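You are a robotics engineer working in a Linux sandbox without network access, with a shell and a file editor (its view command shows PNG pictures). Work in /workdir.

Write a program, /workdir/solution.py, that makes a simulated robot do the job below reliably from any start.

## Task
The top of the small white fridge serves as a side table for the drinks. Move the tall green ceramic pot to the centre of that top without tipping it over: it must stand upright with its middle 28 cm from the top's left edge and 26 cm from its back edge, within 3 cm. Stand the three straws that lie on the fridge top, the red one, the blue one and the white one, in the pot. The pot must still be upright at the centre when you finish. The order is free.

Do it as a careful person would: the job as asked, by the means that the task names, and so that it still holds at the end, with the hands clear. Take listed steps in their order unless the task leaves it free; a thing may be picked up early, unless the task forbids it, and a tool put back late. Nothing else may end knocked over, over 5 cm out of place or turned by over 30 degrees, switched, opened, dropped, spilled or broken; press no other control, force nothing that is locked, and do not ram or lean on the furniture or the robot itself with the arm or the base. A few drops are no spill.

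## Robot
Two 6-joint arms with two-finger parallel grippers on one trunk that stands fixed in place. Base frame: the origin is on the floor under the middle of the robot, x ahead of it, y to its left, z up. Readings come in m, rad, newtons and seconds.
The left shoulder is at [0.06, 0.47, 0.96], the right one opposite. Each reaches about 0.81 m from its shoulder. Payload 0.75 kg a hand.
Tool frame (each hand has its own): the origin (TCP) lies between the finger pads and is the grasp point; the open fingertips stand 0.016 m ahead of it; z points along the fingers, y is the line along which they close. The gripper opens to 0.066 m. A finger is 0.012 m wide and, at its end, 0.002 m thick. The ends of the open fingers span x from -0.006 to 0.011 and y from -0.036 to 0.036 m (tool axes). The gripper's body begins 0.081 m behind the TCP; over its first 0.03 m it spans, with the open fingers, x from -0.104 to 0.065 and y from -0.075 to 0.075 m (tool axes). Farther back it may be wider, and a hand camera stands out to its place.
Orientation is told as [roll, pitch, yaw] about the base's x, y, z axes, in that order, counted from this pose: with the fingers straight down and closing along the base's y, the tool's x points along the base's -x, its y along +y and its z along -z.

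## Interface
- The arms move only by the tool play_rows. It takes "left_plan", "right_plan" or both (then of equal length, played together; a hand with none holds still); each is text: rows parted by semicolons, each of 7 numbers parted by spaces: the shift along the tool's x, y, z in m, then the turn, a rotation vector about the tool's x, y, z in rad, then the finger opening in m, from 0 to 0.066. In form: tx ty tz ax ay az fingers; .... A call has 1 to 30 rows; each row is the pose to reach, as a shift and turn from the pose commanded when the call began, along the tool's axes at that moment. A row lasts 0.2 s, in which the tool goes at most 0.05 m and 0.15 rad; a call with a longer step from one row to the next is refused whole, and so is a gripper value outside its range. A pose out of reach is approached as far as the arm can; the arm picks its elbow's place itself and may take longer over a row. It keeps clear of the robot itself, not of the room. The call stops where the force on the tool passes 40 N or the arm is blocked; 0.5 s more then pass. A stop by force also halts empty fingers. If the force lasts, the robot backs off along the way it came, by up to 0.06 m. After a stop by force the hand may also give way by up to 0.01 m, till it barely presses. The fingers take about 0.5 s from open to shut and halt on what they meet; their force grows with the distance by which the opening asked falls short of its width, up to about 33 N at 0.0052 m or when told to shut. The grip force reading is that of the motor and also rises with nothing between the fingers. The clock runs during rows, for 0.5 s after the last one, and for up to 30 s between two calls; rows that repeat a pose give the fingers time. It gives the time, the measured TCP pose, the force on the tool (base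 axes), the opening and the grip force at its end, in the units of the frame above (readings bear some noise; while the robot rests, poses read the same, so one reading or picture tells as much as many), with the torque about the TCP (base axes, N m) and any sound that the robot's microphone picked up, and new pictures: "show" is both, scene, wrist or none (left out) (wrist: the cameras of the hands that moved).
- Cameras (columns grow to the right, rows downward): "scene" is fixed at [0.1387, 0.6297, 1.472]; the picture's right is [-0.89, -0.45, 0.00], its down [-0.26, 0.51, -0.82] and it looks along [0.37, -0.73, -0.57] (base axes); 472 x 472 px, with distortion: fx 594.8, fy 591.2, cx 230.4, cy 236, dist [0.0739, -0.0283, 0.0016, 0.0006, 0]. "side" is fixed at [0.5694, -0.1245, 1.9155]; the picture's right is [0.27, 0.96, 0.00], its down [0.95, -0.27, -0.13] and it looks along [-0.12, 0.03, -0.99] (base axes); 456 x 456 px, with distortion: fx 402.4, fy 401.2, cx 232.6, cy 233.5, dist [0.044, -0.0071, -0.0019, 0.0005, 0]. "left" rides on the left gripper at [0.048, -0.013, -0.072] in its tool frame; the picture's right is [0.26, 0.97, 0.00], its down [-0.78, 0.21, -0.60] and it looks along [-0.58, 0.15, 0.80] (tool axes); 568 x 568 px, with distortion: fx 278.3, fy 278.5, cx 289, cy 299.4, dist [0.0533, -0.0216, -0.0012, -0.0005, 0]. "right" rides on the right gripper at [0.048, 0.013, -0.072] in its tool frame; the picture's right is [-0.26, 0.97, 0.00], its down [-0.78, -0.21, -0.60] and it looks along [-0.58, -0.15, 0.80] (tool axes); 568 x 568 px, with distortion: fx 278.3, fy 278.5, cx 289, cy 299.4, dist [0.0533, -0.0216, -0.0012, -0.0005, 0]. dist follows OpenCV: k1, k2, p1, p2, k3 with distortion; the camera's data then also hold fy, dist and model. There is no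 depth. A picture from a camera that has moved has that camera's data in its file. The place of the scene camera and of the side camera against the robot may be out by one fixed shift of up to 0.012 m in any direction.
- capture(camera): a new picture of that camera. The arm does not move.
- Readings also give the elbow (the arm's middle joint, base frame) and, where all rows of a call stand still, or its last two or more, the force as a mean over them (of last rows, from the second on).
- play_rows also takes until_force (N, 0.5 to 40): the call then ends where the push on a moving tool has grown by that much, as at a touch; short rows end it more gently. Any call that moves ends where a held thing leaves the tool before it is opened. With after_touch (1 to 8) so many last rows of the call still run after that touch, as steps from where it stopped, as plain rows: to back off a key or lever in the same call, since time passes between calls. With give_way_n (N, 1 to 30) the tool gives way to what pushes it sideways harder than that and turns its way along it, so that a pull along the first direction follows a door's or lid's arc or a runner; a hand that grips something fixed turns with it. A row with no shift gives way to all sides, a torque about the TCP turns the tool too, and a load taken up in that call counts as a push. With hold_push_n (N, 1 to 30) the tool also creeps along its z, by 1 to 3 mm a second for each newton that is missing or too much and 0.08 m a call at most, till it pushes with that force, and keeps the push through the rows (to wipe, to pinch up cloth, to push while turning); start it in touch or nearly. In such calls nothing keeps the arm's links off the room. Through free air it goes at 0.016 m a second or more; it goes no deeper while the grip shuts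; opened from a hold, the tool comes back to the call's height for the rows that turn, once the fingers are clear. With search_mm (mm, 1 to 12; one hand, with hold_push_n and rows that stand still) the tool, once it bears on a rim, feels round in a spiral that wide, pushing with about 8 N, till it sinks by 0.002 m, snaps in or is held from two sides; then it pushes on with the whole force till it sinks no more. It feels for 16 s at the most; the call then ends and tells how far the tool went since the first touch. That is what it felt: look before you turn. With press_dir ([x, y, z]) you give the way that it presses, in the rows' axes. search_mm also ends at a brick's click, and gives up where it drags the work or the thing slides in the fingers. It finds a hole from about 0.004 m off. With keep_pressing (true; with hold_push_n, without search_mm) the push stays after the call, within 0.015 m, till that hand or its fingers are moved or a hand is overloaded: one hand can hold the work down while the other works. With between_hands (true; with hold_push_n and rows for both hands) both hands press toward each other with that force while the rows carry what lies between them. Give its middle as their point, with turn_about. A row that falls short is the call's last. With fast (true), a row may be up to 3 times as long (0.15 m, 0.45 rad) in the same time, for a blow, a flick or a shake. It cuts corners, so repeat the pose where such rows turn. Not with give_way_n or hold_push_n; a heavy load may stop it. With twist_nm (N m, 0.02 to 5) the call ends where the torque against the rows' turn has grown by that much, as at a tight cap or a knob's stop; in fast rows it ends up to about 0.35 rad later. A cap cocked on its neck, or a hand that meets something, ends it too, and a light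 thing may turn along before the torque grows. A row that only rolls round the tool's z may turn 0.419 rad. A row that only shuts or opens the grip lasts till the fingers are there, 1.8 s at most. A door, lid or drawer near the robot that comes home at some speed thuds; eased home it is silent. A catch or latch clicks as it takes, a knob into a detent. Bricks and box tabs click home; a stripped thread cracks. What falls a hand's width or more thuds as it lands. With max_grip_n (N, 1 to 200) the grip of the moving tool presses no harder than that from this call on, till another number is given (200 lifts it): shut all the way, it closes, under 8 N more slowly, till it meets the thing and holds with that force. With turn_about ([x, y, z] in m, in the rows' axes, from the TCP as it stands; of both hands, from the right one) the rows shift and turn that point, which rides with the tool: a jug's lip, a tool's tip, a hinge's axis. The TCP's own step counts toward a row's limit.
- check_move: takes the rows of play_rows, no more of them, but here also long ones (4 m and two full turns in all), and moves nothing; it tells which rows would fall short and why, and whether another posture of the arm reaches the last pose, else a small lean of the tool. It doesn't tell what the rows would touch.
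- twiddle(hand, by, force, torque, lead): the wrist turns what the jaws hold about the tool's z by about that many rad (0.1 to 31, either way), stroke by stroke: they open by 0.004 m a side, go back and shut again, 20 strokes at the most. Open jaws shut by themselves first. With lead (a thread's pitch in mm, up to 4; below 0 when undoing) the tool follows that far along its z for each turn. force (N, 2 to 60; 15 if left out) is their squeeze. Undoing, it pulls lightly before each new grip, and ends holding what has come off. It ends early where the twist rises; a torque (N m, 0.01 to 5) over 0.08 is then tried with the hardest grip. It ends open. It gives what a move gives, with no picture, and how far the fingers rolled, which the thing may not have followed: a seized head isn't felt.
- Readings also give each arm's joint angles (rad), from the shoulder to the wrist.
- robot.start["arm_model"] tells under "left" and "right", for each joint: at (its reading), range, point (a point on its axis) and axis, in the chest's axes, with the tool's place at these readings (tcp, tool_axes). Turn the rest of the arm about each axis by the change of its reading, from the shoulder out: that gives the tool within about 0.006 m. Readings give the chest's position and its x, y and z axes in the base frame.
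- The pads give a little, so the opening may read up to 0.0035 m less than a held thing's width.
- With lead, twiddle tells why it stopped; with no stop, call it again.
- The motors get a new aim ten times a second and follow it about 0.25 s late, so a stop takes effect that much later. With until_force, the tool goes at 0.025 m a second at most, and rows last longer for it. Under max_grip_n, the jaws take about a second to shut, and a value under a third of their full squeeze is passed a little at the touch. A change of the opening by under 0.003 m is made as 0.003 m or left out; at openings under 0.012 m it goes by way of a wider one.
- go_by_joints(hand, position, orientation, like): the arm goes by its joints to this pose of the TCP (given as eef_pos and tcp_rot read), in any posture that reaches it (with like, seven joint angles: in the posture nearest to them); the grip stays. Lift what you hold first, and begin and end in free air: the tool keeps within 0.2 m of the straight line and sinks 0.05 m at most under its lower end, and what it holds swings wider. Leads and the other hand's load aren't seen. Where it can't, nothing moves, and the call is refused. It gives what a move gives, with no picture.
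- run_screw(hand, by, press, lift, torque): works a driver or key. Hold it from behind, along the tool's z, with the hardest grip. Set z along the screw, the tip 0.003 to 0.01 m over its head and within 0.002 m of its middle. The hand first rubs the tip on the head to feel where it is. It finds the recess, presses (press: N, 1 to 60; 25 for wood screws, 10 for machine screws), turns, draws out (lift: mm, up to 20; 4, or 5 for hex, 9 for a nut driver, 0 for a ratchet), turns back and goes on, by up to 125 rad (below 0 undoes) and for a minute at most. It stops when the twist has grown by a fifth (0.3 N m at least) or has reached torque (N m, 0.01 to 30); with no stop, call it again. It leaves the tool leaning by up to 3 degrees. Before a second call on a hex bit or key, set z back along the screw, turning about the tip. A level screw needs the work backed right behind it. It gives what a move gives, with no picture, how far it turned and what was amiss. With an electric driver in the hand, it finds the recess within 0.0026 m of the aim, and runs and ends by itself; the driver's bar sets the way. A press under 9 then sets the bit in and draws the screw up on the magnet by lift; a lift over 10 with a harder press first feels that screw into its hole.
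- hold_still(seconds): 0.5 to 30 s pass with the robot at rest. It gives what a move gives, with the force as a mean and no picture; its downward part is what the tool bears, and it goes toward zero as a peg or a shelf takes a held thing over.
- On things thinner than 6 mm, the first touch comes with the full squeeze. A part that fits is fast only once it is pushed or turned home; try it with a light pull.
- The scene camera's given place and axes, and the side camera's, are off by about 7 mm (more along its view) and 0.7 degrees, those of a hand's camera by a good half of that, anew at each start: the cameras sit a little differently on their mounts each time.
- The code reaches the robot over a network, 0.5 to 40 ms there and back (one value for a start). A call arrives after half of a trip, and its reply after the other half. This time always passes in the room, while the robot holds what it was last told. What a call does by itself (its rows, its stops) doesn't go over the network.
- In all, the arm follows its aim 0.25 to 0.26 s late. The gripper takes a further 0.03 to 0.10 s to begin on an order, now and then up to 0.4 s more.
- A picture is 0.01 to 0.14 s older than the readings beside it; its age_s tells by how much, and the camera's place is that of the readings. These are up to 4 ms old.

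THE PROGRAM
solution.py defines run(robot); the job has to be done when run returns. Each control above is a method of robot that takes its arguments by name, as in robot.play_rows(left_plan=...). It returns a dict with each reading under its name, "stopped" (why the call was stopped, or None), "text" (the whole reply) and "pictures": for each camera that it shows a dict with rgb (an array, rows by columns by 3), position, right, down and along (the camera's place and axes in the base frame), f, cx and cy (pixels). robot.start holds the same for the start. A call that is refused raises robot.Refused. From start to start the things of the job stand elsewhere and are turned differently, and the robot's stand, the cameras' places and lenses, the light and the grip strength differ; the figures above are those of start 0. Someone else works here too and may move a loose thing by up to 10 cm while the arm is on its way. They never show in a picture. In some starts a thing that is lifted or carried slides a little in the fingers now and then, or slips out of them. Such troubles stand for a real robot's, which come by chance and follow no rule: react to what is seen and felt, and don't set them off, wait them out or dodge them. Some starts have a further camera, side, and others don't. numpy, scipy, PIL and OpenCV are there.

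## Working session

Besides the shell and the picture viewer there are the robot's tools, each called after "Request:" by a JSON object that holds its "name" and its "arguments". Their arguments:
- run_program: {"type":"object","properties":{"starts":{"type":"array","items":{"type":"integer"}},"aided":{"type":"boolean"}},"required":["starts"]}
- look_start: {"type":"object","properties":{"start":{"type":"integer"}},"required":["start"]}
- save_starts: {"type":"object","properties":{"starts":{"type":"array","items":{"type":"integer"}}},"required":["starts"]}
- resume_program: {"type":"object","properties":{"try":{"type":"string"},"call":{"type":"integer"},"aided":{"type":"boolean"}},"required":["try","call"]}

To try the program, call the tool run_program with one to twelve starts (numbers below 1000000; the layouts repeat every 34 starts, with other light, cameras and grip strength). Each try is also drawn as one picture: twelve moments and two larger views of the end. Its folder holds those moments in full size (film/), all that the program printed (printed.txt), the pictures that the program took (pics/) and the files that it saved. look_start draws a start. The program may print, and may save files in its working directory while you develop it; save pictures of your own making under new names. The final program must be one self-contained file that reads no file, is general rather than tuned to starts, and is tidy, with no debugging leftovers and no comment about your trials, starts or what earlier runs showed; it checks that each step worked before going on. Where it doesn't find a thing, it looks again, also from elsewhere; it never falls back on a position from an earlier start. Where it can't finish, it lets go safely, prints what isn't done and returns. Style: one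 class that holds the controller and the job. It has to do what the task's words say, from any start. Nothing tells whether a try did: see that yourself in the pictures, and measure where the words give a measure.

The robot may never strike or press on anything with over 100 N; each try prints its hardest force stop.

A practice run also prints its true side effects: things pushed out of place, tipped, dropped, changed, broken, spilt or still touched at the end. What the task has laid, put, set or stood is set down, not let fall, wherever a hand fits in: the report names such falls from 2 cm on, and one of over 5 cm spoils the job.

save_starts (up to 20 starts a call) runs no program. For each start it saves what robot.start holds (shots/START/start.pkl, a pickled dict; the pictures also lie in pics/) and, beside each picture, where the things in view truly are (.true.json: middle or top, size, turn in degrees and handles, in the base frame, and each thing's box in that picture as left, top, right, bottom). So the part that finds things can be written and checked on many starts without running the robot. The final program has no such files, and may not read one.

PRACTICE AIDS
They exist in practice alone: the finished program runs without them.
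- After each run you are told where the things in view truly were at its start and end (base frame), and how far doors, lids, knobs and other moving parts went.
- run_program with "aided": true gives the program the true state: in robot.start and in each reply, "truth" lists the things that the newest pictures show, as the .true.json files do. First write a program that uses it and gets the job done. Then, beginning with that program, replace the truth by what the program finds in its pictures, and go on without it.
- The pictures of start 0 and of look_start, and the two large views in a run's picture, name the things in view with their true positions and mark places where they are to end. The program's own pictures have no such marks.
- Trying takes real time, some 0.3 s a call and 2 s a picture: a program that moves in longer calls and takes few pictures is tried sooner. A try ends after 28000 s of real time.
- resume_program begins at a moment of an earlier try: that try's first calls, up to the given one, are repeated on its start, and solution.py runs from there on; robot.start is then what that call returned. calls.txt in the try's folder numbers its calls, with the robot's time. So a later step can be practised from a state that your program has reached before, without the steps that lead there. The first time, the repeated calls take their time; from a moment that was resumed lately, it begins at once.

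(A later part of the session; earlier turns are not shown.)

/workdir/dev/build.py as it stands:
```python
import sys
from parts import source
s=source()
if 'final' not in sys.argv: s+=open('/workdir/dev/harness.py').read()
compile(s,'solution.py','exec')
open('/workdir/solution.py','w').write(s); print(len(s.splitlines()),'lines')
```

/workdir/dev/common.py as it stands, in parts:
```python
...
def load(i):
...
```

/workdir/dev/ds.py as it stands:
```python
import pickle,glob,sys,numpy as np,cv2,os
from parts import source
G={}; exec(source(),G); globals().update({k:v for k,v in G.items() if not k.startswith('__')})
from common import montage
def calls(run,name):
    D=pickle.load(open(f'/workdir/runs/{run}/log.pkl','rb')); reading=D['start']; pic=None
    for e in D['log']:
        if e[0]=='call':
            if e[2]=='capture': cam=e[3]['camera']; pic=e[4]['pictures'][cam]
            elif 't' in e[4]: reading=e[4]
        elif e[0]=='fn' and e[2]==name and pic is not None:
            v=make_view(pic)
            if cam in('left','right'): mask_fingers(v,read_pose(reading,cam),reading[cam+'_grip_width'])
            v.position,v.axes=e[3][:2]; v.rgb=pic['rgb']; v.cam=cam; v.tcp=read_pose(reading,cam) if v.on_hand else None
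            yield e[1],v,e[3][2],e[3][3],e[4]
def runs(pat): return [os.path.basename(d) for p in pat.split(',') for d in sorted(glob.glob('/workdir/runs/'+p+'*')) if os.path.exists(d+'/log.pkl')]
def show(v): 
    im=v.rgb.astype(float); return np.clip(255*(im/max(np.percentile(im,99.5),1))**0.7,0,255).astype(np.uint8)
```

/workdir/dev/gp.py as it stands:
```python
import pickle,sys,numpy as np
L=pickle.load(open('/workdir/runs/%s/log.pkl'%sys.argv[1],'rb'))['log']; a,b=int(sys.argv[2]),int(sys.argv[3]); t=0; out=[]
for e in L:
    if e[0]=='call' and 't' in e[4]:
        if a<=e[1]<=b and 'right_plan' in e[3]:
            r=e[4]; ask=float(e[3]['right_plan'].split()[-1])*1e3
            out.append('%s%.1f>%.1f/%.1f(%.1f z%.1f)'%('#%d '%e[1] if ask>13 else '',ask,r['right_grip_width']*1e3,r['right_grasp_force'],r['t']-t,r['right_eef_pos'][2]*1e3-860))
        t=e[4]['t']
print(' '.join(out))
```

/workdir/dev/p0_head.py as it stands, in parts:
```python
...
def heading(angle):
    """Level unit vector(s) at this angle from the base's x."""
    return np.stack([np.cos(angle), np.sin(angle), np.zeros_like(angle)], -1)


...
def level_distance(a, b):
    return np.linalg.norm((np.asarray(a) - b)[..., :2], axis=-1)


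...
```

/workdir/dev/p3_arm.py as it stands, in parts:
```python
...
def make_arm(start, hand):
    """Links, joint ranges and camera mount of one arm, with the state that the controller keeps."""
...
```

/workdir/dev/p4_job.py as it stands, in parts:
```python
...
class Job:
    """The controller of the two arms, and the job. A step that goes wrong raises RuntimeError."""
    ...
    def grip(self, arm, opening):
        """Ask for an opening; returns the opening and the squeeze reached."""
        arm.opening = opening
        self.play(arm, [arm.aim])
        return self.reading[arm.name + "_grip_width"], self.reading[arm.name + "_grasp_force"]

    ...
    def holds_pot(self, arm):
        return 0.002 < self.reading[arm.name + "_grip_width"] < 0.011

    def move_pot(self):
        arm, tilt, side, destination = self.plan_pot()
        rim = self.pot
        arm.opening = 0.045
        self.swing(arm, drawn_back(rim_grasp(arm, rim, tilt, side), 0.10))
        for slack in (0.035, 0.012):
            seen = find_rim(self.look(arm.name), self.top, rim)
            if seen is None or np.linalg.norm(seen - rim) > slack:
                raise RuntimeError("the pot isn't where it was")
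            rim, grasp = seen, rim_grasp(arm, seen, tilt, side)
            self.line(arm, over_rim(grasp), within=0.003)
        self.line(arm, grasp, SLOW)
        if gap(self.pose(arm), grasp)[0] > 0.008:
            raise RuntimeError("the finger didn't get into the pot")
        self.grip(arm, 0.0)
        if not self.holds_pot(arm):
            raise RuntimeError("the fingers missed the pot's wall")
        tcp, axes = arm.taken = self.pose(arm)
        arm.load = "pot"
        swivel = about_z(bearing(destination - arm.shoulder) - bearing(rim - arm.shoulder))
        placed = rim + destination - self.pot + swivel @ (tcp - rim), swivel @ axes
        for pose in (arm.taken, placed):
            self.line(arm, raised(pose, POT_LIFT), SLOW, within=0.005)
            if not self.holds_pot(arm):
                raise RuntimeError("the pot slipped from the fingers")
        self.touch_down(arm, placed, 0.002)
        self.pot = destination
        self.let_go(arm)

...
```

```bash
cd /workdir/dev; python3 gp.py 024_start27 20 35; python3 - <<'E'
import pickle,glob,numpy as np
for d in sorted(glob.glob('/workdir/runs/024_*')):
    T=open(d+'/trace.txt').read().splitlines()
    print(d)
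    for i,l in enumerate(T):
        if 'touch_down' in l and '0.0020)' in l:
            for k in T[i-4:i+1]: print('    ',k[:170])
E
ls /workdir/runs/024_start27 /workdir/runs/024_start27/film
```

```text
#21 45.0>45.1/0.0(0.9 z110.3) #22 45.0>45.1/0.1(1.7 z84.9) 0.0>4.4/22.2(1.1 z84.8) 0.0>5.6/0.2(1.2 z94.6) 0.0>2.2/22.1(0.9 z99.4) 0.0>2.2/21.8(5.0 z99.0) 0.0>2.2/22.3(2.5 z98.9) 0.0>2.2/21.7(0.7 z99.1) 0.0>2.2/22.2(0.8 z98.7) 0.0>2.2/21.8(0.7 z96.7) 0.0>2.2/21.9(0.8 z96.5) 0.0>2.2/22.1(0.7 z96.3) 0.0>2.2/22.0(0.7 z95.9) #34 30.0>30.3/0.0(1.0 z96.5) #35 30.0>30.3/0.1(2.4 z181.0)
/workdir/runs/024_start15
       #11 line l n=1 p=[0.5307,0.252,0.9396] err=[ 1.3 -1.9  2.1] 0.3deg F=[3.0, -1.9, 6.1] g=0.0451
       #16 line l n=4 p=[0.5292,0.2531,0.9547] err=[-2.3  0.2 -1.4] 0.6deg F=[-2.6, 0.6, -12.1] g=0.0032
       #20 line l n=4 p=[0.4883,0.0994,0.9514] err=[ 0.5 -1.4 -4.7] 0.4deg F=[20.4, -16.6, -0.8] g=0.0032
       #21 line l n=1 p=[0.4868,0.1004,0.9441] err=[-1.  -0.4 -5. ] 0.4deg F=[22.1, -17.9, 1.2] g=0.0032
       #28 touch_down l n=8 p=[0.4864,0.1005,0.9379] F=[18.9, -15.1, 4.5] g=0.0032/33.2 arg=(([0.4878,0.1008,0.9381],),0.0020)
       #57 line r n=1 p=[0.4867,0.073,0.9531] err=[-0.3 -0.4 -1.5] 0.5deg F=[-11.0, -14.1, 0.7] g=0.0451
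       #60 line r n=2 p=[0.4901,0.0741,0.9752] err=[1.  0.8 3.2] 0.4deg F=[14.7, 17.1, -4.0] g=0.0046
       #63 line r n=3 p=[0.5761,0.0107,0.9689] err=[ 0.5 -1.7 -3.1] 0.3deg F=[26.3, 24.8, -0.1] g=0.0046
       #64 line r n=1 p=[0.5758,0.0117,0.9683] err=[ 0.2 -0.7  3.3] 0.5deg F=[4.0, 1.6, 4.2] g=0.0046
       #72 touch_down r n=9 p=[0.5761,0.0152,0.9546] F=[8.4, 8.7, 8.8] g=0.0046/33.4 arg=(([0.5756,0.0124,0.954],),0.0020)
/workdir/runs/024_start18
       #25 line l n=1 p=[0.6371,0.0895,0.9506] err=[-0.5 -1.1 -0.2] 0.3deg F=[-18.1, 10.9, -0.3] g=0.045
       #30 line l n=4 p=[0.6374,0.0886,0.9607] err=[ 0.  -0.6 -8. ] 0.7deg F=[24.4, -13.7, -1.0] g=0.0041
       #33 line l n=3 p=[0.4881,-0.0237,0.9664] err=[-1.2 -0.9 -2.3] 0.4deg F=[-0.5, -0.7, -10.4] g=0.0038
       #34 line l n=1 p=[0.4891,-0.0241,0.965] err=[-0.2 -1.3  3.3] 0.2deg F=[1.5, -1.1, 4.4] g=0.0038
       #47 touch_down l n=14 p=[0.4972,-0.0226,0.9517] F=[6.0, -4.6, 13.5] g=0.0042/20.8 arg=(([0.4893,-0.0228,0.9507],),0.0020)
       #61 line r n=1 p=[0.444,-0.0326,0.9439] err=[-1.8  0.4 -1.9] 0.3deg F=[-2.6, -2.3, 4.9] g=0.045
       #63 line r n=1 p=[0.4469,-0.0323,0.9582] err=[ 0.8  0.7 -4.3] 0.4deg F=[1.1, 2.3, -12.2] g=0.005
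       #67 line r n=4 p=[0.5795,-0.0401,0.96] err=[-0.5 -1.  -2.5] 0.3deg F=[23.2, 20.7, -2.2] g=0.005
       #68 line r n=1 p=[0.5813,-0.0391,0.9581] err=[1.3 0.  2.6] 0.7deg F=[-2.5, -1.3, 2.0] g=0.005
       #76 touch_down r n=9 p=[0.582,-0.0375,0.9447] F=[4.9, 4.0, 8.7] g=0.005/21.2 arg=(([0.58,-0.0391,0.9445],),0.0020)
/workdir/runs/024_start20
       #24 line l n=1 p=[0.6051,0.0394,0.9592] err=[ 2.7 -0.1  3.9] 0.6deg F=[-11.6, 9.2, 2.2] g=0.0451
       #27 line l n=2 p=[0.6055,0.037,0.9801] err=[ 0.1 -1.4  1.8] 0.4deg F=[1.2, -0.9, -5.4] g=0.0031
       #28 line l n=1 p=[0.49,-0.0191,0.9746] err=[-0.4  0.3 -3.7] 0.6deg F=[18.7, -19.1, -0.9] g=0.0031
       #29 line l n=1 p=[0.4889,-0.0198,0.97] err=[-1.5 -0.4 -1.3] 0.4deg F=[2.2, -0.7, 4.1] g=0.0031
       #35 touch_down l n=7 p=[0.4908,-0.0199,0.9615] F=[1.1, -0.2, 8.1] g=0.0031/32.9 arg=(([0.4904,-0.0194,0.9603],),0.0020)
       #49 line r n=1 p=[0.4479,-0.0261,0.9519] err=[1.9 0.4 4.4] 0.8deg F=[1.8, 2.1, 6.3] g=0.0451
       #51 line r n=1 p=[0.447,-0.0259,0.9637] err=[-0.4 -0.5 -4.9] 0.7deg F=[0.0, 1.2, -12.1] g=0.0038
       #54 line r n=3 p=[0.5844,-0.0385,0.9682] err=[ 3.6 -0.8 -0.4] 0.2deg F=[1.3, 2.2, -9.1] g=0.0038
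       #55 line r n=1 p=[0.5818,-0.0379,0.9614] err=[ 1.  -0.2 -0.2] 0.5deg F=[26.2, 22.2, -0.9] g=0.0038
       #62 touch_down r n=8 p=[0.5802,-0.0376,0.9515] F=[20.7, 17.1, 0.5] g=0.0038/33.0 arg=(([0.5808,-0.0377,0.9506],),0.0020)
/workdir/runs/024_start24
       #16 line l n=1 p=[0.6296,0.08,0.953] err=[-1.   0.1 -2.1] 0.6deg F=[-3.4, 1.7, 3.7] g=0.0449
       #19 line l n=2 p=[0.6302,0.0802,0.9726] err=[0.6 0.3 2.2] 0.2deg F=[-2.5, 1.0, -10.9] g=0.0042
       #21 line l n=2 p=[0.4886,-0.0211,0.9682] err=[ 1.1  1.3 -2.2] 0.5deg F=[18.8, -19.7, -2.0] g=0.004
       #22 line l n=1 p=[0.4863,-0.0225,0.965] err=[-1.2 -0.1  1.6] 0.4deg F=[2.4, -4.0, 4.7] g=0.004
       #29 touch_down l n=8 p=[0.4876,-0.0239,0.9533] F=[-1.0, 1.6, 8.7] g=0.004/32.9 arg=(([0.4875,-0.0224,0.9524],),0.0020)
       #52 line r n=1 p=[0.43,0.0273,0.9483] err=[0.3 1.4 2.3] 0.5deg F=[-11.9, -15.8, 0.0] g=0.0449
       #55 line r n=2 p=[0.4302,0.0303,0.9695] err=[-0.7  1.3  1.4] 0.3deg F=[1.1, 2.6, -9.2] g=0.0042
       #59 line r n=4 p=[0.5823,-0.0362,0.9706] err=[1.3 2.7 2.5] 1.0deg F=[27.7, 22.6, 0.1] g=0.0042
       #60 line r n=1 p=[0.581,-0.037,0.9668] err=[-0.   1.9  5.7] 0.6deg F=[15.4, 13.5, -3.1] g=0.0042
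       #72 touch_down r n=13 p=[0.5791,-0.0382,0.9501] F=[21.7, 18.1, 4.4] g=0.0042/33.6 arg=(([0.581,-0.0389,0.9501],),0.0020)
/workdir/runs/024_start27
       #22 line r n=1 p=[0.4192,0.0526,0.9449] err=[0.7 1.4 4.7] 0.5deg F=[-7.9, -11.4, 2.4] g=0.0451
       #25 line r n=2 p=[0.4192,0.0531,0.9594] err=[ 0.3  0.  -3.4] 1.0deg F=[-1.4, -1.3, -11.0] g=0.0022
       #27 line r n=2 p=[0.5768,-0.0434,0.9589] err=[-2.   1.3 -3.9] 1.1deg F=[-23.0, -18.5, -6.1] g=0.0022
       #28 line r n=1 p=[0.5787,-0.0426,0.9591] err=[-0.1  2.1  3.3] 0.4deg F=[24.4, 18.9, -0.2] g=0.0022
       #33 touch_down r n=6 p=[0.5792,-0.0424,0.9559] F=[18.3, 15.6, 2.0] g=0.0022/22.0 arg=(([0.5788,-0.0447,0.9448],),0.0020)
/workdir/runs/024_start28
       #14 line l n=1 p=[0.6225,0.0801,0.9493] err=[2.2 0.2 1.7] 0.8deg F=[-14.4, 10.1, 0.5] g=0.045
       #18 line l n=3 p=[0.6235,0.0778,0.9624] err=[ 0.5 -0.6 -4.8] 0.5deg F=[20.6, -13.7, 1.9] g=0.0039
       #22 line l n=4 p=[0.49,-0.023,0.9642] err=[-1.3 -1.1 -3. ] 0.6deg F=[4.0, -5.8, -8.6] g=0.0039
       #23 line l n=1 p=[0.4906,-0.0217,0.9609] err=[-0.7  0.2  0.7] 0.3deg F=[18.1, -20.4, -1.1] g=0.0039
       #31 touch_down l n=9 p=[0.4909,-0.021,0.9524] F=[13.2, -16.5, 2.3] g=0.0039/27.3 arg=(([0.4913,-0.0219,0.9492],),0.0020)
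       #43 line r n=1 p=[0.4557,-0.0304,0.9424] err=[-0.2 -0.2  0.7] 0.3deg F=[2.2, 1.9, 5.7] g=0.045
       #46 line r n=2 p=[0.4572,-0.0305,0.9617] err=[ 1.1 -0.1  1.5] 0.2deg F=[6.9, 9.7, -6.5] g=0.0054
       #49 line r n=3 p=[0.5835,-0.0448,0.958] err=[ 0.  -0.7 -2.2] 0.4deg F=[5.3, 4.5, -8.9] g=0.0054
       #50 line r n=1 p=[0.5837,-0.045,0.9562] err=[ 0.2 -0.9  3. ] 0.3deg F=[24.4, 19.8, -1.1] g=0.0054
       #57 touch_down r n=8 p=[0.584,-0.0448,0.9489] F=[14.9, 12.5, 0.8] g=0.0054/28.1 arg=(([0.5835,-0.0441,0.9422],),0.0020)
/workdir/runs/024_start29
       #13 line l n=1 p=[0.4756,0.1526,0.95] err=[ 0.1 -1.1  2.3] 0.0deg F=[2.1, 0.2, 7.2] g=0.0449
       #16 line l n=2 p=[0.4765,0.1514,0.9681] err=[1.4 0.2 0.2] 0.3deg F=[4.7, -5.1, -7.4] g=0.0041
       #17 line l n=1 p=[0.4879,0.0537,0.9659] err=[ 1.5  0.8 -2. ] 0.4deg F=[-18.6, 17.2, -6.8] g=0.0041
       #18 line l n=1 p=[0.4854,0.0527,0.9569] err=[-1.  -0.2 -4. ] 0.5deg F=[21.1, -20.1, 1.1] g=0.0041
       #22 touch_down l n=5 p=[0.4851,0.0521,0.954] F=[12.4, -11.6, -2.1] g=0.0041/32.6 arg=(([0.4864,0.0529,0.9499],),0.0020)
       #35 line r n=1 p=[0.4478,0.0538,0.9474] err=[ 0.5  0.1 -0.7] 0.4deg F=[0.1, 1.3, 5.8] g=0.0449
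       #39 line r n=3 p=[0.4503,0.0541,0.9671] err=[0.6 0.9 3.6] 0.6deg F=[12.0, 15.8, -4.2] g=0.0041
       #41 line r n=2 p=[0.5816,-0.0407,0.9606] err=[ 0.7 -1.6 -2.9] 0.3deg F=[-22.7, -18.4, -5.5] g=0.0041
       #42 line r n=1 p=[0.5812,-0.0404,0.9518] err=[ 0.3 -1.3 -4.7] 0.9deg F=[-5.1, -5.6, 1.4] g=0.0041
       #49 touch_down r n=8 p=[0.5803,-0.0368,0.9456] F=[10.4, 10.1, 12.9] g=0.0043/32.8 arg=(([0.5809,-0.0391,0.9455],),0.0020)
/workdir/runs/024_start6
       #13 line r n=1 p=[0.43,0.0686,0.9422] err=[-0.1 -1.7 -4.1] 0.6deg F=[-5.3, -9.3, 2.6] g=0.0449
       #16 line r n=2 p=[0.4292,0.0693,0.9555] err=[-1.1  0.7 -4.4] 0.6deg F=[5.5, 7.5, -7.9] g=0.005
       #19 line r n=3 p=[0.5785,-0.0395,0.9596] err=[ 1.3  0.8 -0.3] 0.4deg F=[5.3, 3.2, -8.7] g=0.005
       #20 line r n=1 p=[0.5782,-0.04,0.9547] err=[1.  0.3 1.8] 0.5deg F=[22.3, 17.9, -0.3] g=0.005
       #27 touch_down r n=8 p=[0.5776,-0.0407,0.946] F=[10.2, 8.9, -2.4] g=0.005/20.1 arg=(([0.5772,-0.0403,0.9419],),0.0020)
/workdir/runs/024_start27:
calls.txt
film
film.png
log.pkl
pics
printed.txt
solution.py
trace.txt

/workdir/runs/024_start27/film:
00_0s.png
01_20s.png
02_42s.png
03_62s.png
04_84s.png
05_114s.png
06_147s.png
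07_185s.png
08_228s.png
09_274s.png
10_340s.png
11_405s.png
```

```bash
cd /workdir/dev; cat > sp.py <<'E'
import pickle,glob,sys,numpy as np
# grip history while the pot is held (asked opening 0)
for d in sorted(sum([glob.glob('/workdir/runs/%s*'%a) for a in sys.argv[1:]],[])):
    try: L=pickle.load(open(d+'/log.pkl','rb'))['log']
    except Exception as e: continue
    out=[]; prev=False
    for e in L:
        if e[0]=='call' and e[2]=='play_rows':
            for h in ('left','right'):
                if h+'_plan' in e[3]:
                    ask=float(e[3][h+'_plan'].split()[-1]); r=e[4]
                    if ask==0:
                        if not prev: out.append([h[0]])
                        w='%.1f'%(r[h+'_grip_width']*1e3)+('!%.0f'%r[h+'_grasp_force'] if r[h+'_grasp_force']<15 else '')
                        if out[-1][-1]!=w: out[-1].append(w)
                    prev=ask==0
    print(d[-11:], ' | '.join(' '.join(o) for o in out))
E
python3 sp.py 019 020 021 022 023 024
```

```text
/019_start0 r 5.9 5.5 3.5 3.1
019_start12 r 3.8 3.5
/019_start3 r 4.0
/019_start5 l 3.7 3.5 | r 5.3 5.1 4.8 5.1
020_start10 r 6.0 5.7
020_start11 r 3.7 3.4 3.7 3.4
020_start13 r 4.7 4.3 4.1 | r 4.7 4.5
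020_start14 l 4.1 3.8 | r 4.3 4.1
020_start15 l 3.8 | r 6.3 5.3
/020_start6 r 5.7 5.5 5.3
/020_start7 l 3.6 | r 5.5
/020_start8 l 3.8 3.6 | r 4.3 4.1
021_start10 r 7.5 6.9
021_start12 r 3.8
021_start15 l 4.9 4.6 | r 6.3 5.9
021_start17 r 5.9
021_start18 l 4.2 3.8 3.7 3.8 4.0 4.1 | r 7.6 3.4 3.2
021_start19 l 3.7 | r 5.9 4.1 | r 5.9 5.2 4.8 4.4 | r 5.9 5.6
021_start20 r 5.8 4.1 4.3 4.1 4.3
021_start21 r 4.0 3.7
021_start22 l 4.0 3.7 | r 5.0
021_start23 l 4.3 | r 6.3 5.9
/021_start6 r 6.9 4.8 4.6 4.5 | r 6.0 5.2 4.6 4.5 | r 6.6 5.7
/021_start7 l 4.6 4.3 | r 6.7 | r 8.4 7.4
022_start24 l 6.3 5.9 5.7 | r 7.3 7.1
022_start25 r 6.7 6.2 5.9 5.6
022_start26 r 4.6 4.5 4.3
022_start27 l 4.8 4.4 4.1 | r 0.0
022_start28 l 5.4 5.1 4.8 | r 0.0 | r 0.0 | r 0.0 | r 0.0 | r 0.0
022_start29 r 7.0 6.7 6.4 | l 3.8 3.5 | r 6.7 6.4
022_start30 r 5.8 5.5
022_start31 r 5.7 5.4 | r 5.1 4.9
022_start32 
022_start33 l 4.8 4.6 | r 3.8
022_start34 r 5.1 4.4
022_start35 r 6.0
024_start15 l 3.2 | r 4.9 4.6
024_start18 l 4.1 4.0 3.8 4.0 4.1 4.2 | r 5.2 5.0
024_start20 l 3.1 | r 3.8
024_start24 l 4.2 4.0 | r 4.2
024_start27 r 4.4 5.6!0 2.2
024_start28 l 4.2 3.9 | r 5.4
024_start29 l 4.3 4.1 | r 4.3 4.1 4.3
/024_start6 r 5.7 5.0 4.9 5.0
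```

```bash
cd /workdir/dev; cat pt.py; cat parts.py; ls /workdir/shots | head -50 | tr '\n' ' '; ls /workdir/shots/0 /workdir/shots/0/pics; cat /workdir/shots/0/pics/*scene*.true.json | head -60
```

```text
from ds import *
import time
for k in range(34):
    S=pickle.load(open(f'/workdir/shots/{k}/start.pkl','rb'))
    import json; T=[t for f in glob.glob(f'/workdir/shots/{k}/pics/*.true.json') for t in json.load(open(f))] if k==0 else None
    if k==0: print(str(T)[:300])
    break
class R: start=S
j=Job(R)
for ty,pots in((-.06,[(.453,.053),(.59,.119),(.611,.055),(.619,.046),(.403,-.068),(.377,.136),(.513,.158),(.657,.007),(.52,.107),(.614,-.057)]),(-.01,[(.511,.234),(.465,.21)]),(-.11,[(.433,.08),(.506,.064)]),(-.16,[(.411,-.034),(.454,.038)])):
    j.top=np.array([.6,ty,.85,0])
    for p in pots:
        j.pot=np.r_[p,.945]; t=time.time()
        try: a,tilt,side,d=j.plan_pot(); print(ty,p,a.name,round(np.degrees(tilt)),side,d[:2],'%.1fs'%(time.time()-t))
        except RuntimeError as e: print(ty,p,e)
import sys
sys.dont_write_bytecode=True
PARTS=['p0_head.py','p1_view.py','p2_things.py','p3_arm.py','p4_job.py']
def source(n=5): return ''.join(open('/workdir/dev/'+p).read() for p in PARTS[:n])
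0 1 10 11 12 13 14 15 16 17 18 19 2 20 21 22 23 24 25 26 27 28 29 3 30 31 32 33 34 35 36 37 38 39 4 5 6 7 8 9 /workdir/shots/0:
pics
start.pkl

/workdir/shots/0/pics:
000_left.json
000_left.png
000_left.true.json
000_right.json
000_right.png
000_right.true.json
000_scene.json
000_scene.png
000_scene.true.json
000_side.json
000_side.png
000_side.true.json
{"time_s": 0.0, "things": [{"name": "straw cup", "centre": [0.397, 0.086, 0.898], "size": [0.064, 0.062, 0.095], "yaw": -170.0, "tilt": 0, "foot_top_z": [0.85, 0.945], "box": [221, 281, 267, 358]}, {"name": "fridge top", "top": [0.6, -0.06, 0.85], "size": [0.53, 0.5], "yaw": -90.0}, {"name": "straw", "centre": [0.578, -0.15, 0.853], "size": [0.006, 0.006, 0.197], "yaw": -90.0, "tilt": 90, "foot_top_z": [0.85, 0.856], "box": [166, 213, 261, 244]}, {"name": "straw cup", "top": [0.397, 0.086, 0.859], "size": [0.038, 0.038], "yaw": -170.0}, {"name": "straw", "centre": [0.578, -0.22, 0.853], "size": [0.006, 0.006, 0.197], "yaw": -90.0, "tilt": 90, "foot_top_z": [0.85, 0.856], "box": [185, 196, 277, 225]}, {"name": "straw", "centre": [0.598, -0.29, 0.853], "size": [0.006, 0.006, 0.197], "yaw": -90.0, "tilt": 90, "foot_top_z": [0.85, 0.856], "box": [194, 178, 282, 204]}, {"name": "dish brush", "centre": [0.38, 0.41, 0.93], "size": [0.25, 0.05, 0.039], "yaw": -85.0, "tilt": 0, "foot_top_z": [0.91, 0.949], "handles": [[0.374, 0.475, 0.923]], "box": [117, 407, 185, 479]}]}
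```

```bash
cd /workdir/runs; grep -v "^  #.*\(register\|mount_error\)" 022_start32/trace.txt | head -40 | cut -c1-200; cat 022_start32/calls.txt | head -30
```

```text
  #1 swing l n=1 p=[0.2991,0.5795,1.1473] err=[-0.9 -0.5  7.6] 1.3deg F=[1.8, 1.5, -6.2] g=0.066
  #2 swing r n=1 p=[0.4642,-0.2455,1.175] err=[4.2 1.7 0.5] 0.9deg F=[-14.6, -8.1, -10.9] g=0.066
  #3 find_rim () -> None (0.1s)
  #4 find_rim () -> [0.6114,0.0468,0.9452] (0.1s)
  #5 find_rim () -> [0.6126,0.0456,0.9446] (0.1s)
  #5 find_pot pot [0.612,0.0462,0.9447] top [0.5962,-0.0617,0.8497,-0.0032]
#5 t=6 move_pot ()
  #7 swing l n=2 p=[0.575,0.114,1.0012] err=[  1.8   0.9 -15.7] 1.9deg F=[-13.4, 11.2, -1.4] g=0.0448
  #8 find_rim () -> None (0.0s)
PRINT Trouble: the pot isn't where it was
#8 t=13 recover (right)
#8 t=13 recover (left)
  #10 line l n=1 p=[0.531,0.1405,1.0644] err=[ -0.5  -5.4 -15.9] 1.9deg F=[15.1, -9.9, 1.2] g=0.0448
  #10 let_go l n=2 p=[0.531,0.1405,1.0644] F=[15.1, -9.9, 1.2] g=0.0448/0.0 arg=()
  #12 swing l n=2 p=[0.2935,0.5801,1.1467] err=[-6.5  0.1  7. ] 1.7deg F=[6.3, 1.4, -0.2] g=0.066
  #13 find_rim () -> None (0.1s)
  #14 find_rim () -> [0.6487,0.0072,0.9451] (0.1s)
  #15 find_rim () -> None (0.1s)
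  #16 swing l n=1 p=[0.4192,0.1355,1.192] err=[-5.3 -6.4  2.5] 1.2deg F=[-8.5, 8.7, -7.4] g=0.066
  #18 swing l n=1 p=[0.302,0.5804,1.1391] err=[ 2.   0.4 -0.6] 0.4deg F=[10.9, 3.8, 7.4] g=0.066
  #18 find_rim () -> [0.6485,0.0066,0.9455] (0.1s)
  #18 find_pot pot [0.6486,0.0069,0.9447] top [0.5962,-0.0617,0.8497,-0.0032]
#18 t=32 move_pot ()
PRINT Trouble: the pot is out of reach
#18 t=32 recover (right)
#18 t=32 recover (left)
  #19 find_rim () -> None (0.1s)
  #20 find_rim () -> [0.6488,0.0072,0.9451] (0.1s)
  #21 find_rim () -> None (0.1s)
  #22 swing l n=1 p=[0.4248,0.1439,1.1886] err=[ 0.3  2.  -0.9] 0.4deg F=[-10.4, 10.4, -7.4] g=0.066
  #24 swing l n=1 p=[0.2999,0.5796,1.1402] err=[-0.1 -0.4  0.5] 0.2deg F=[11.2, 3.8, 6.8] g=0.066
  #24 find_rim () -> [0.6486,0.0065,0.9455] (0.1s)
  #24 find_pot pot [0.6487,0.0069,0.9447] top [0.5962,-0.0617,0.8497,-0.0032]
#24 t=43 move_pot ()
PRINT Trouble: the pot is out of reach
#24 t=43 recover (right)
#24 t=43 recover (left)
  #25 find_rim () -> None (0.1s)
  #26 find_rim () -> [0.6488,0.0072,0.9451] (0.1s)
  #27 find_rim () -> None (0.1s)
1 3.4 s play_rows
2 5.5 s play_rows
3 5.5 s capture
4 5.8 s capture
5 6.1 s capture
6 11.5 s play_rows
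7 12.9 s play_rows
8 12.9 s capture
9 13.7 s play_rows
10 15.8 s play_rows
11 20.8 s play_rows
12 21.5 s play_rows
13 21.5 s capture
14 21.8 s capture
15 22.1 s capture
16 27.1 s play_rows
17 27.1 s capture
18 32.3 s play_rows
19 32.5 s capture
20 32.8 s capture
21 33.0 s capture
22 38.0 s play_rows
23 38.0 s capture
24 43.0 s play_rows
25 43.1 s capture
26 43.5 s capture
27 43.7 s capture
28 48.8 s play_rows
29 48.8 s capture
30 53.7 s play_rows
```

```bash
cd /workdir/dev; cat > rr.py <<'E'
from ds import *
import json,glob
S=pickle.load(open('/workdir/shots/0/start.pkl','rb'))
class R: start=S
j=Job(R); a=j.right
print(a.upper,a.fore,a.hand,a.shoulder,np.degrees(a.limits))
rng=np.random.default_rng(0); D=[]
for k in range(34):
    T=[t for f in glob.glob(f'/workdir/shots/{k}/pics/*.true.json') for t in json.load(open(f))['things']]
    pot=[t['centre'] for t in T if t['name']=='straw cup' and 'centre' in t][0]; top=[t['top'] for t in T if t['name']=='fridge top'][0]
    S=pickle.load(open(f'/workdir/shots/{k}/start.pkl','rb')); sh=[make_arm(S,h).shoulder for h in('left','right')]
    r=rng.uniform(.05,.1,2000); th=rng.uniform(0,2*np.pi,2000); P=np.array(pot)+r[:,None]*heading(th)
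    ok=(np.abs(P[:,1]-top[1])<.235)&(np.abs(P[:,0]-top[0])<.22)
    d=np.min([level_distance(P[ok],s) for s in sh],0); D.append(d[rng.integers(len(d),size=1000)])
    print(k,pot[:2],top[:2],np.round(sh[0][:3],3),'%.3f'%min(level_distance(np.array(pot),s) for s in sh),'%.2f'%np.mean(d>.725))
D=np.concatenate(D)
for lim in (.725,.735,.745,.755,.765,.775,.785,.8): print(lim,np.mean(D>lim))
E
python3 -B rr.py
```

```text
0.3058719993722865 0.30008587104360646 0.1997105405330425 [ 0.06   -0.4701  0.9601] [[-175.00021824 -103.99986123    2.00019566 -175.00021824 -105.00024554
  -175.00021824]
 [ 175.00021824   69.9999727   178.00022526  175.00021824  125.99972169
   175.00021824]]
0 [0.397, 0.086] [0.6, -0.06] [0.06 0.47 0.96] 0.511 0.00
1 [0.411, -0.057] [0.6, -0.06] [0.06 0.47 0.96] 0.542 0.00
2 [0.541, -0.004] [0.6, -0.06] [0.06 0.47 0.96] 0.670 0.03
3 [0.46, -0.035] [0.6, -0.06] [0.06 0.47 0.96] 0.591 0.00
4 [0.444, 0.138] [0.6, -0.06] [0.06 0.47 0.96] 0.508 0.00
5 [0.592, 0.115] [0.6, -0.06] [0.06 0.47 0.96] 0.639 0.04
6 [0.453, 0.053] [0.6, -0.06] [0.06 0.47 0.96] 0.573 0.00
7 [0.548, 0.079] [0.6, -0.06] [0.06 0.47 0.96] 0.625 0.00
8 [0.516, 0.101] [0.6, -0.06] [0.06 0.47 0.96] 0.587 0.00
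9 [0.431, 0.142] [0.6, -0.06] [0.06 0.47 0.96] 0.495 0.00
10 [0.531, 0.03] [0.6, -0.06] [0.06 0.47 0.96] 0.645 0.01
11 [0.427, -0.058] [0.6, -0.06] [0.06 0.47 0.96] 0.552 0.00
12 [0.411, -0.034] [0.6, -0.16] [0.06 0.47 0.96] 0.560 0.00
13 [0.487, 0.084] [0.6, -0.06] [0.06 0.47 0.96] 0.576 0.00
14 [0.526, 0.142] [0.6, -0.06] [0.06 0.47 0.96] 0.570 0.00
15 [0.511, 0.234] [0.6, -0.01] [0.06 0.47 0.96] 0.509 0.00
16 [0.574, 0.108] [0.6, -0.01] [0.06 0.47 0.96] 0.629 0.00
17 [0.433, 0.08] [0.6, -0.11] [0.06 0.47 0.96] 0.540 0.00
18 [0.59, 0.119] [0.6, -0.06] [0.06 0.47 0.96] 0.636 0.03
19 [0.569, 0.151] [0.6, -0.06] [0.06 0.47 0.96] 0.601 0.00
20 [0.496, 0.002] [0.6, -0.06] [0.06 0.47 0.96] 0.640 0.00
21 [0.403, -0.068] [0.6, -0.06] [0.06 0.47 0.96] 0.528 0.00
22 [0.513, 0.158] [0.6, -0.06] [0.06 0.47 0.96] 0.550 0.00
23 [0.463, 0.13] [0.6, -0.06] [0.06 0.47 0.96] 0.527 0.00
24 [0.611, 0.055] [0.6, -0.06] [0.06 0.47 0.96] 0.690 0.28
25 [0.411, 0.095] [0.6, -0.11] [0.06 0.47 0.96] 0.514 0.00
26 [0.377, 0.136] [0.6, -0.06] [0.06 0.47 0.96] 0.460 0.00
27 [0.451, 0.087] [0.6, -0.06] [0.06 0.47 0.96] 0.547 0.00
28 [0.599, 0.052] [0.6, -0.06] [0.06 0.47 0.96] 0.682 0.22
29 [0.453, 0.133] [0.6, -0.06] [0.06 0.47 0.96] 0.518 0.00
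30 [0.506, 0.064] [0.6, -0.11] [0.06 0.47 0.96] 0.603 0.00
31 [0.454, 0.038] [0.6, -0.16] [0.06 0.47 0.96] 0.585 0.00
32 [0.619, 0.046] [0.6, -0.06] [0.06 0.47 0.96] 0.702 0.32
33 [0.563, 0.16] [0.6, -0.06] [0.06 0.47 0.96] 0.591 0.00
0.725 0.02911764705882353
0.735 0.02138235294117647
0.745 0.014852941176470588
0.755 0.009529411764705882
0.765 0.0052352941176470585
0.775 0.002058823529411765
0.785 0.000588235294117647
0.8 0.0
```

```bash
cd /workdir/dev; python3 - <<'E'
s=open('p4_job.py').read()
s=s.replace('''        return 0.002 < self.reading[arm.name + "_grip_width"] < 0.011''','''        return 0.001 < self.reading[arm.name + "_grip_width"] < 0.011''')
s=s.replace('''        self.grip(arm, 0.0)
        if not self.holds_pot(arm):''','''        width, _ = self.grip(arm, 0.0)
        if not self.holds_pot(arm):''')
s=s.replace('''            if not self.holds_pot(arm):
                raise RuntimeError("the pot slipped from the fingers")''','''            if abs(self.reading[arm.name + "_grip_width"] - width) > 0.0015:
                raise RuntimeError("the pot has slipped in the fingers")''')
open('p4_job.py','w').write(s)
E
python3 -B build.py
```

```text
1185 lines
```

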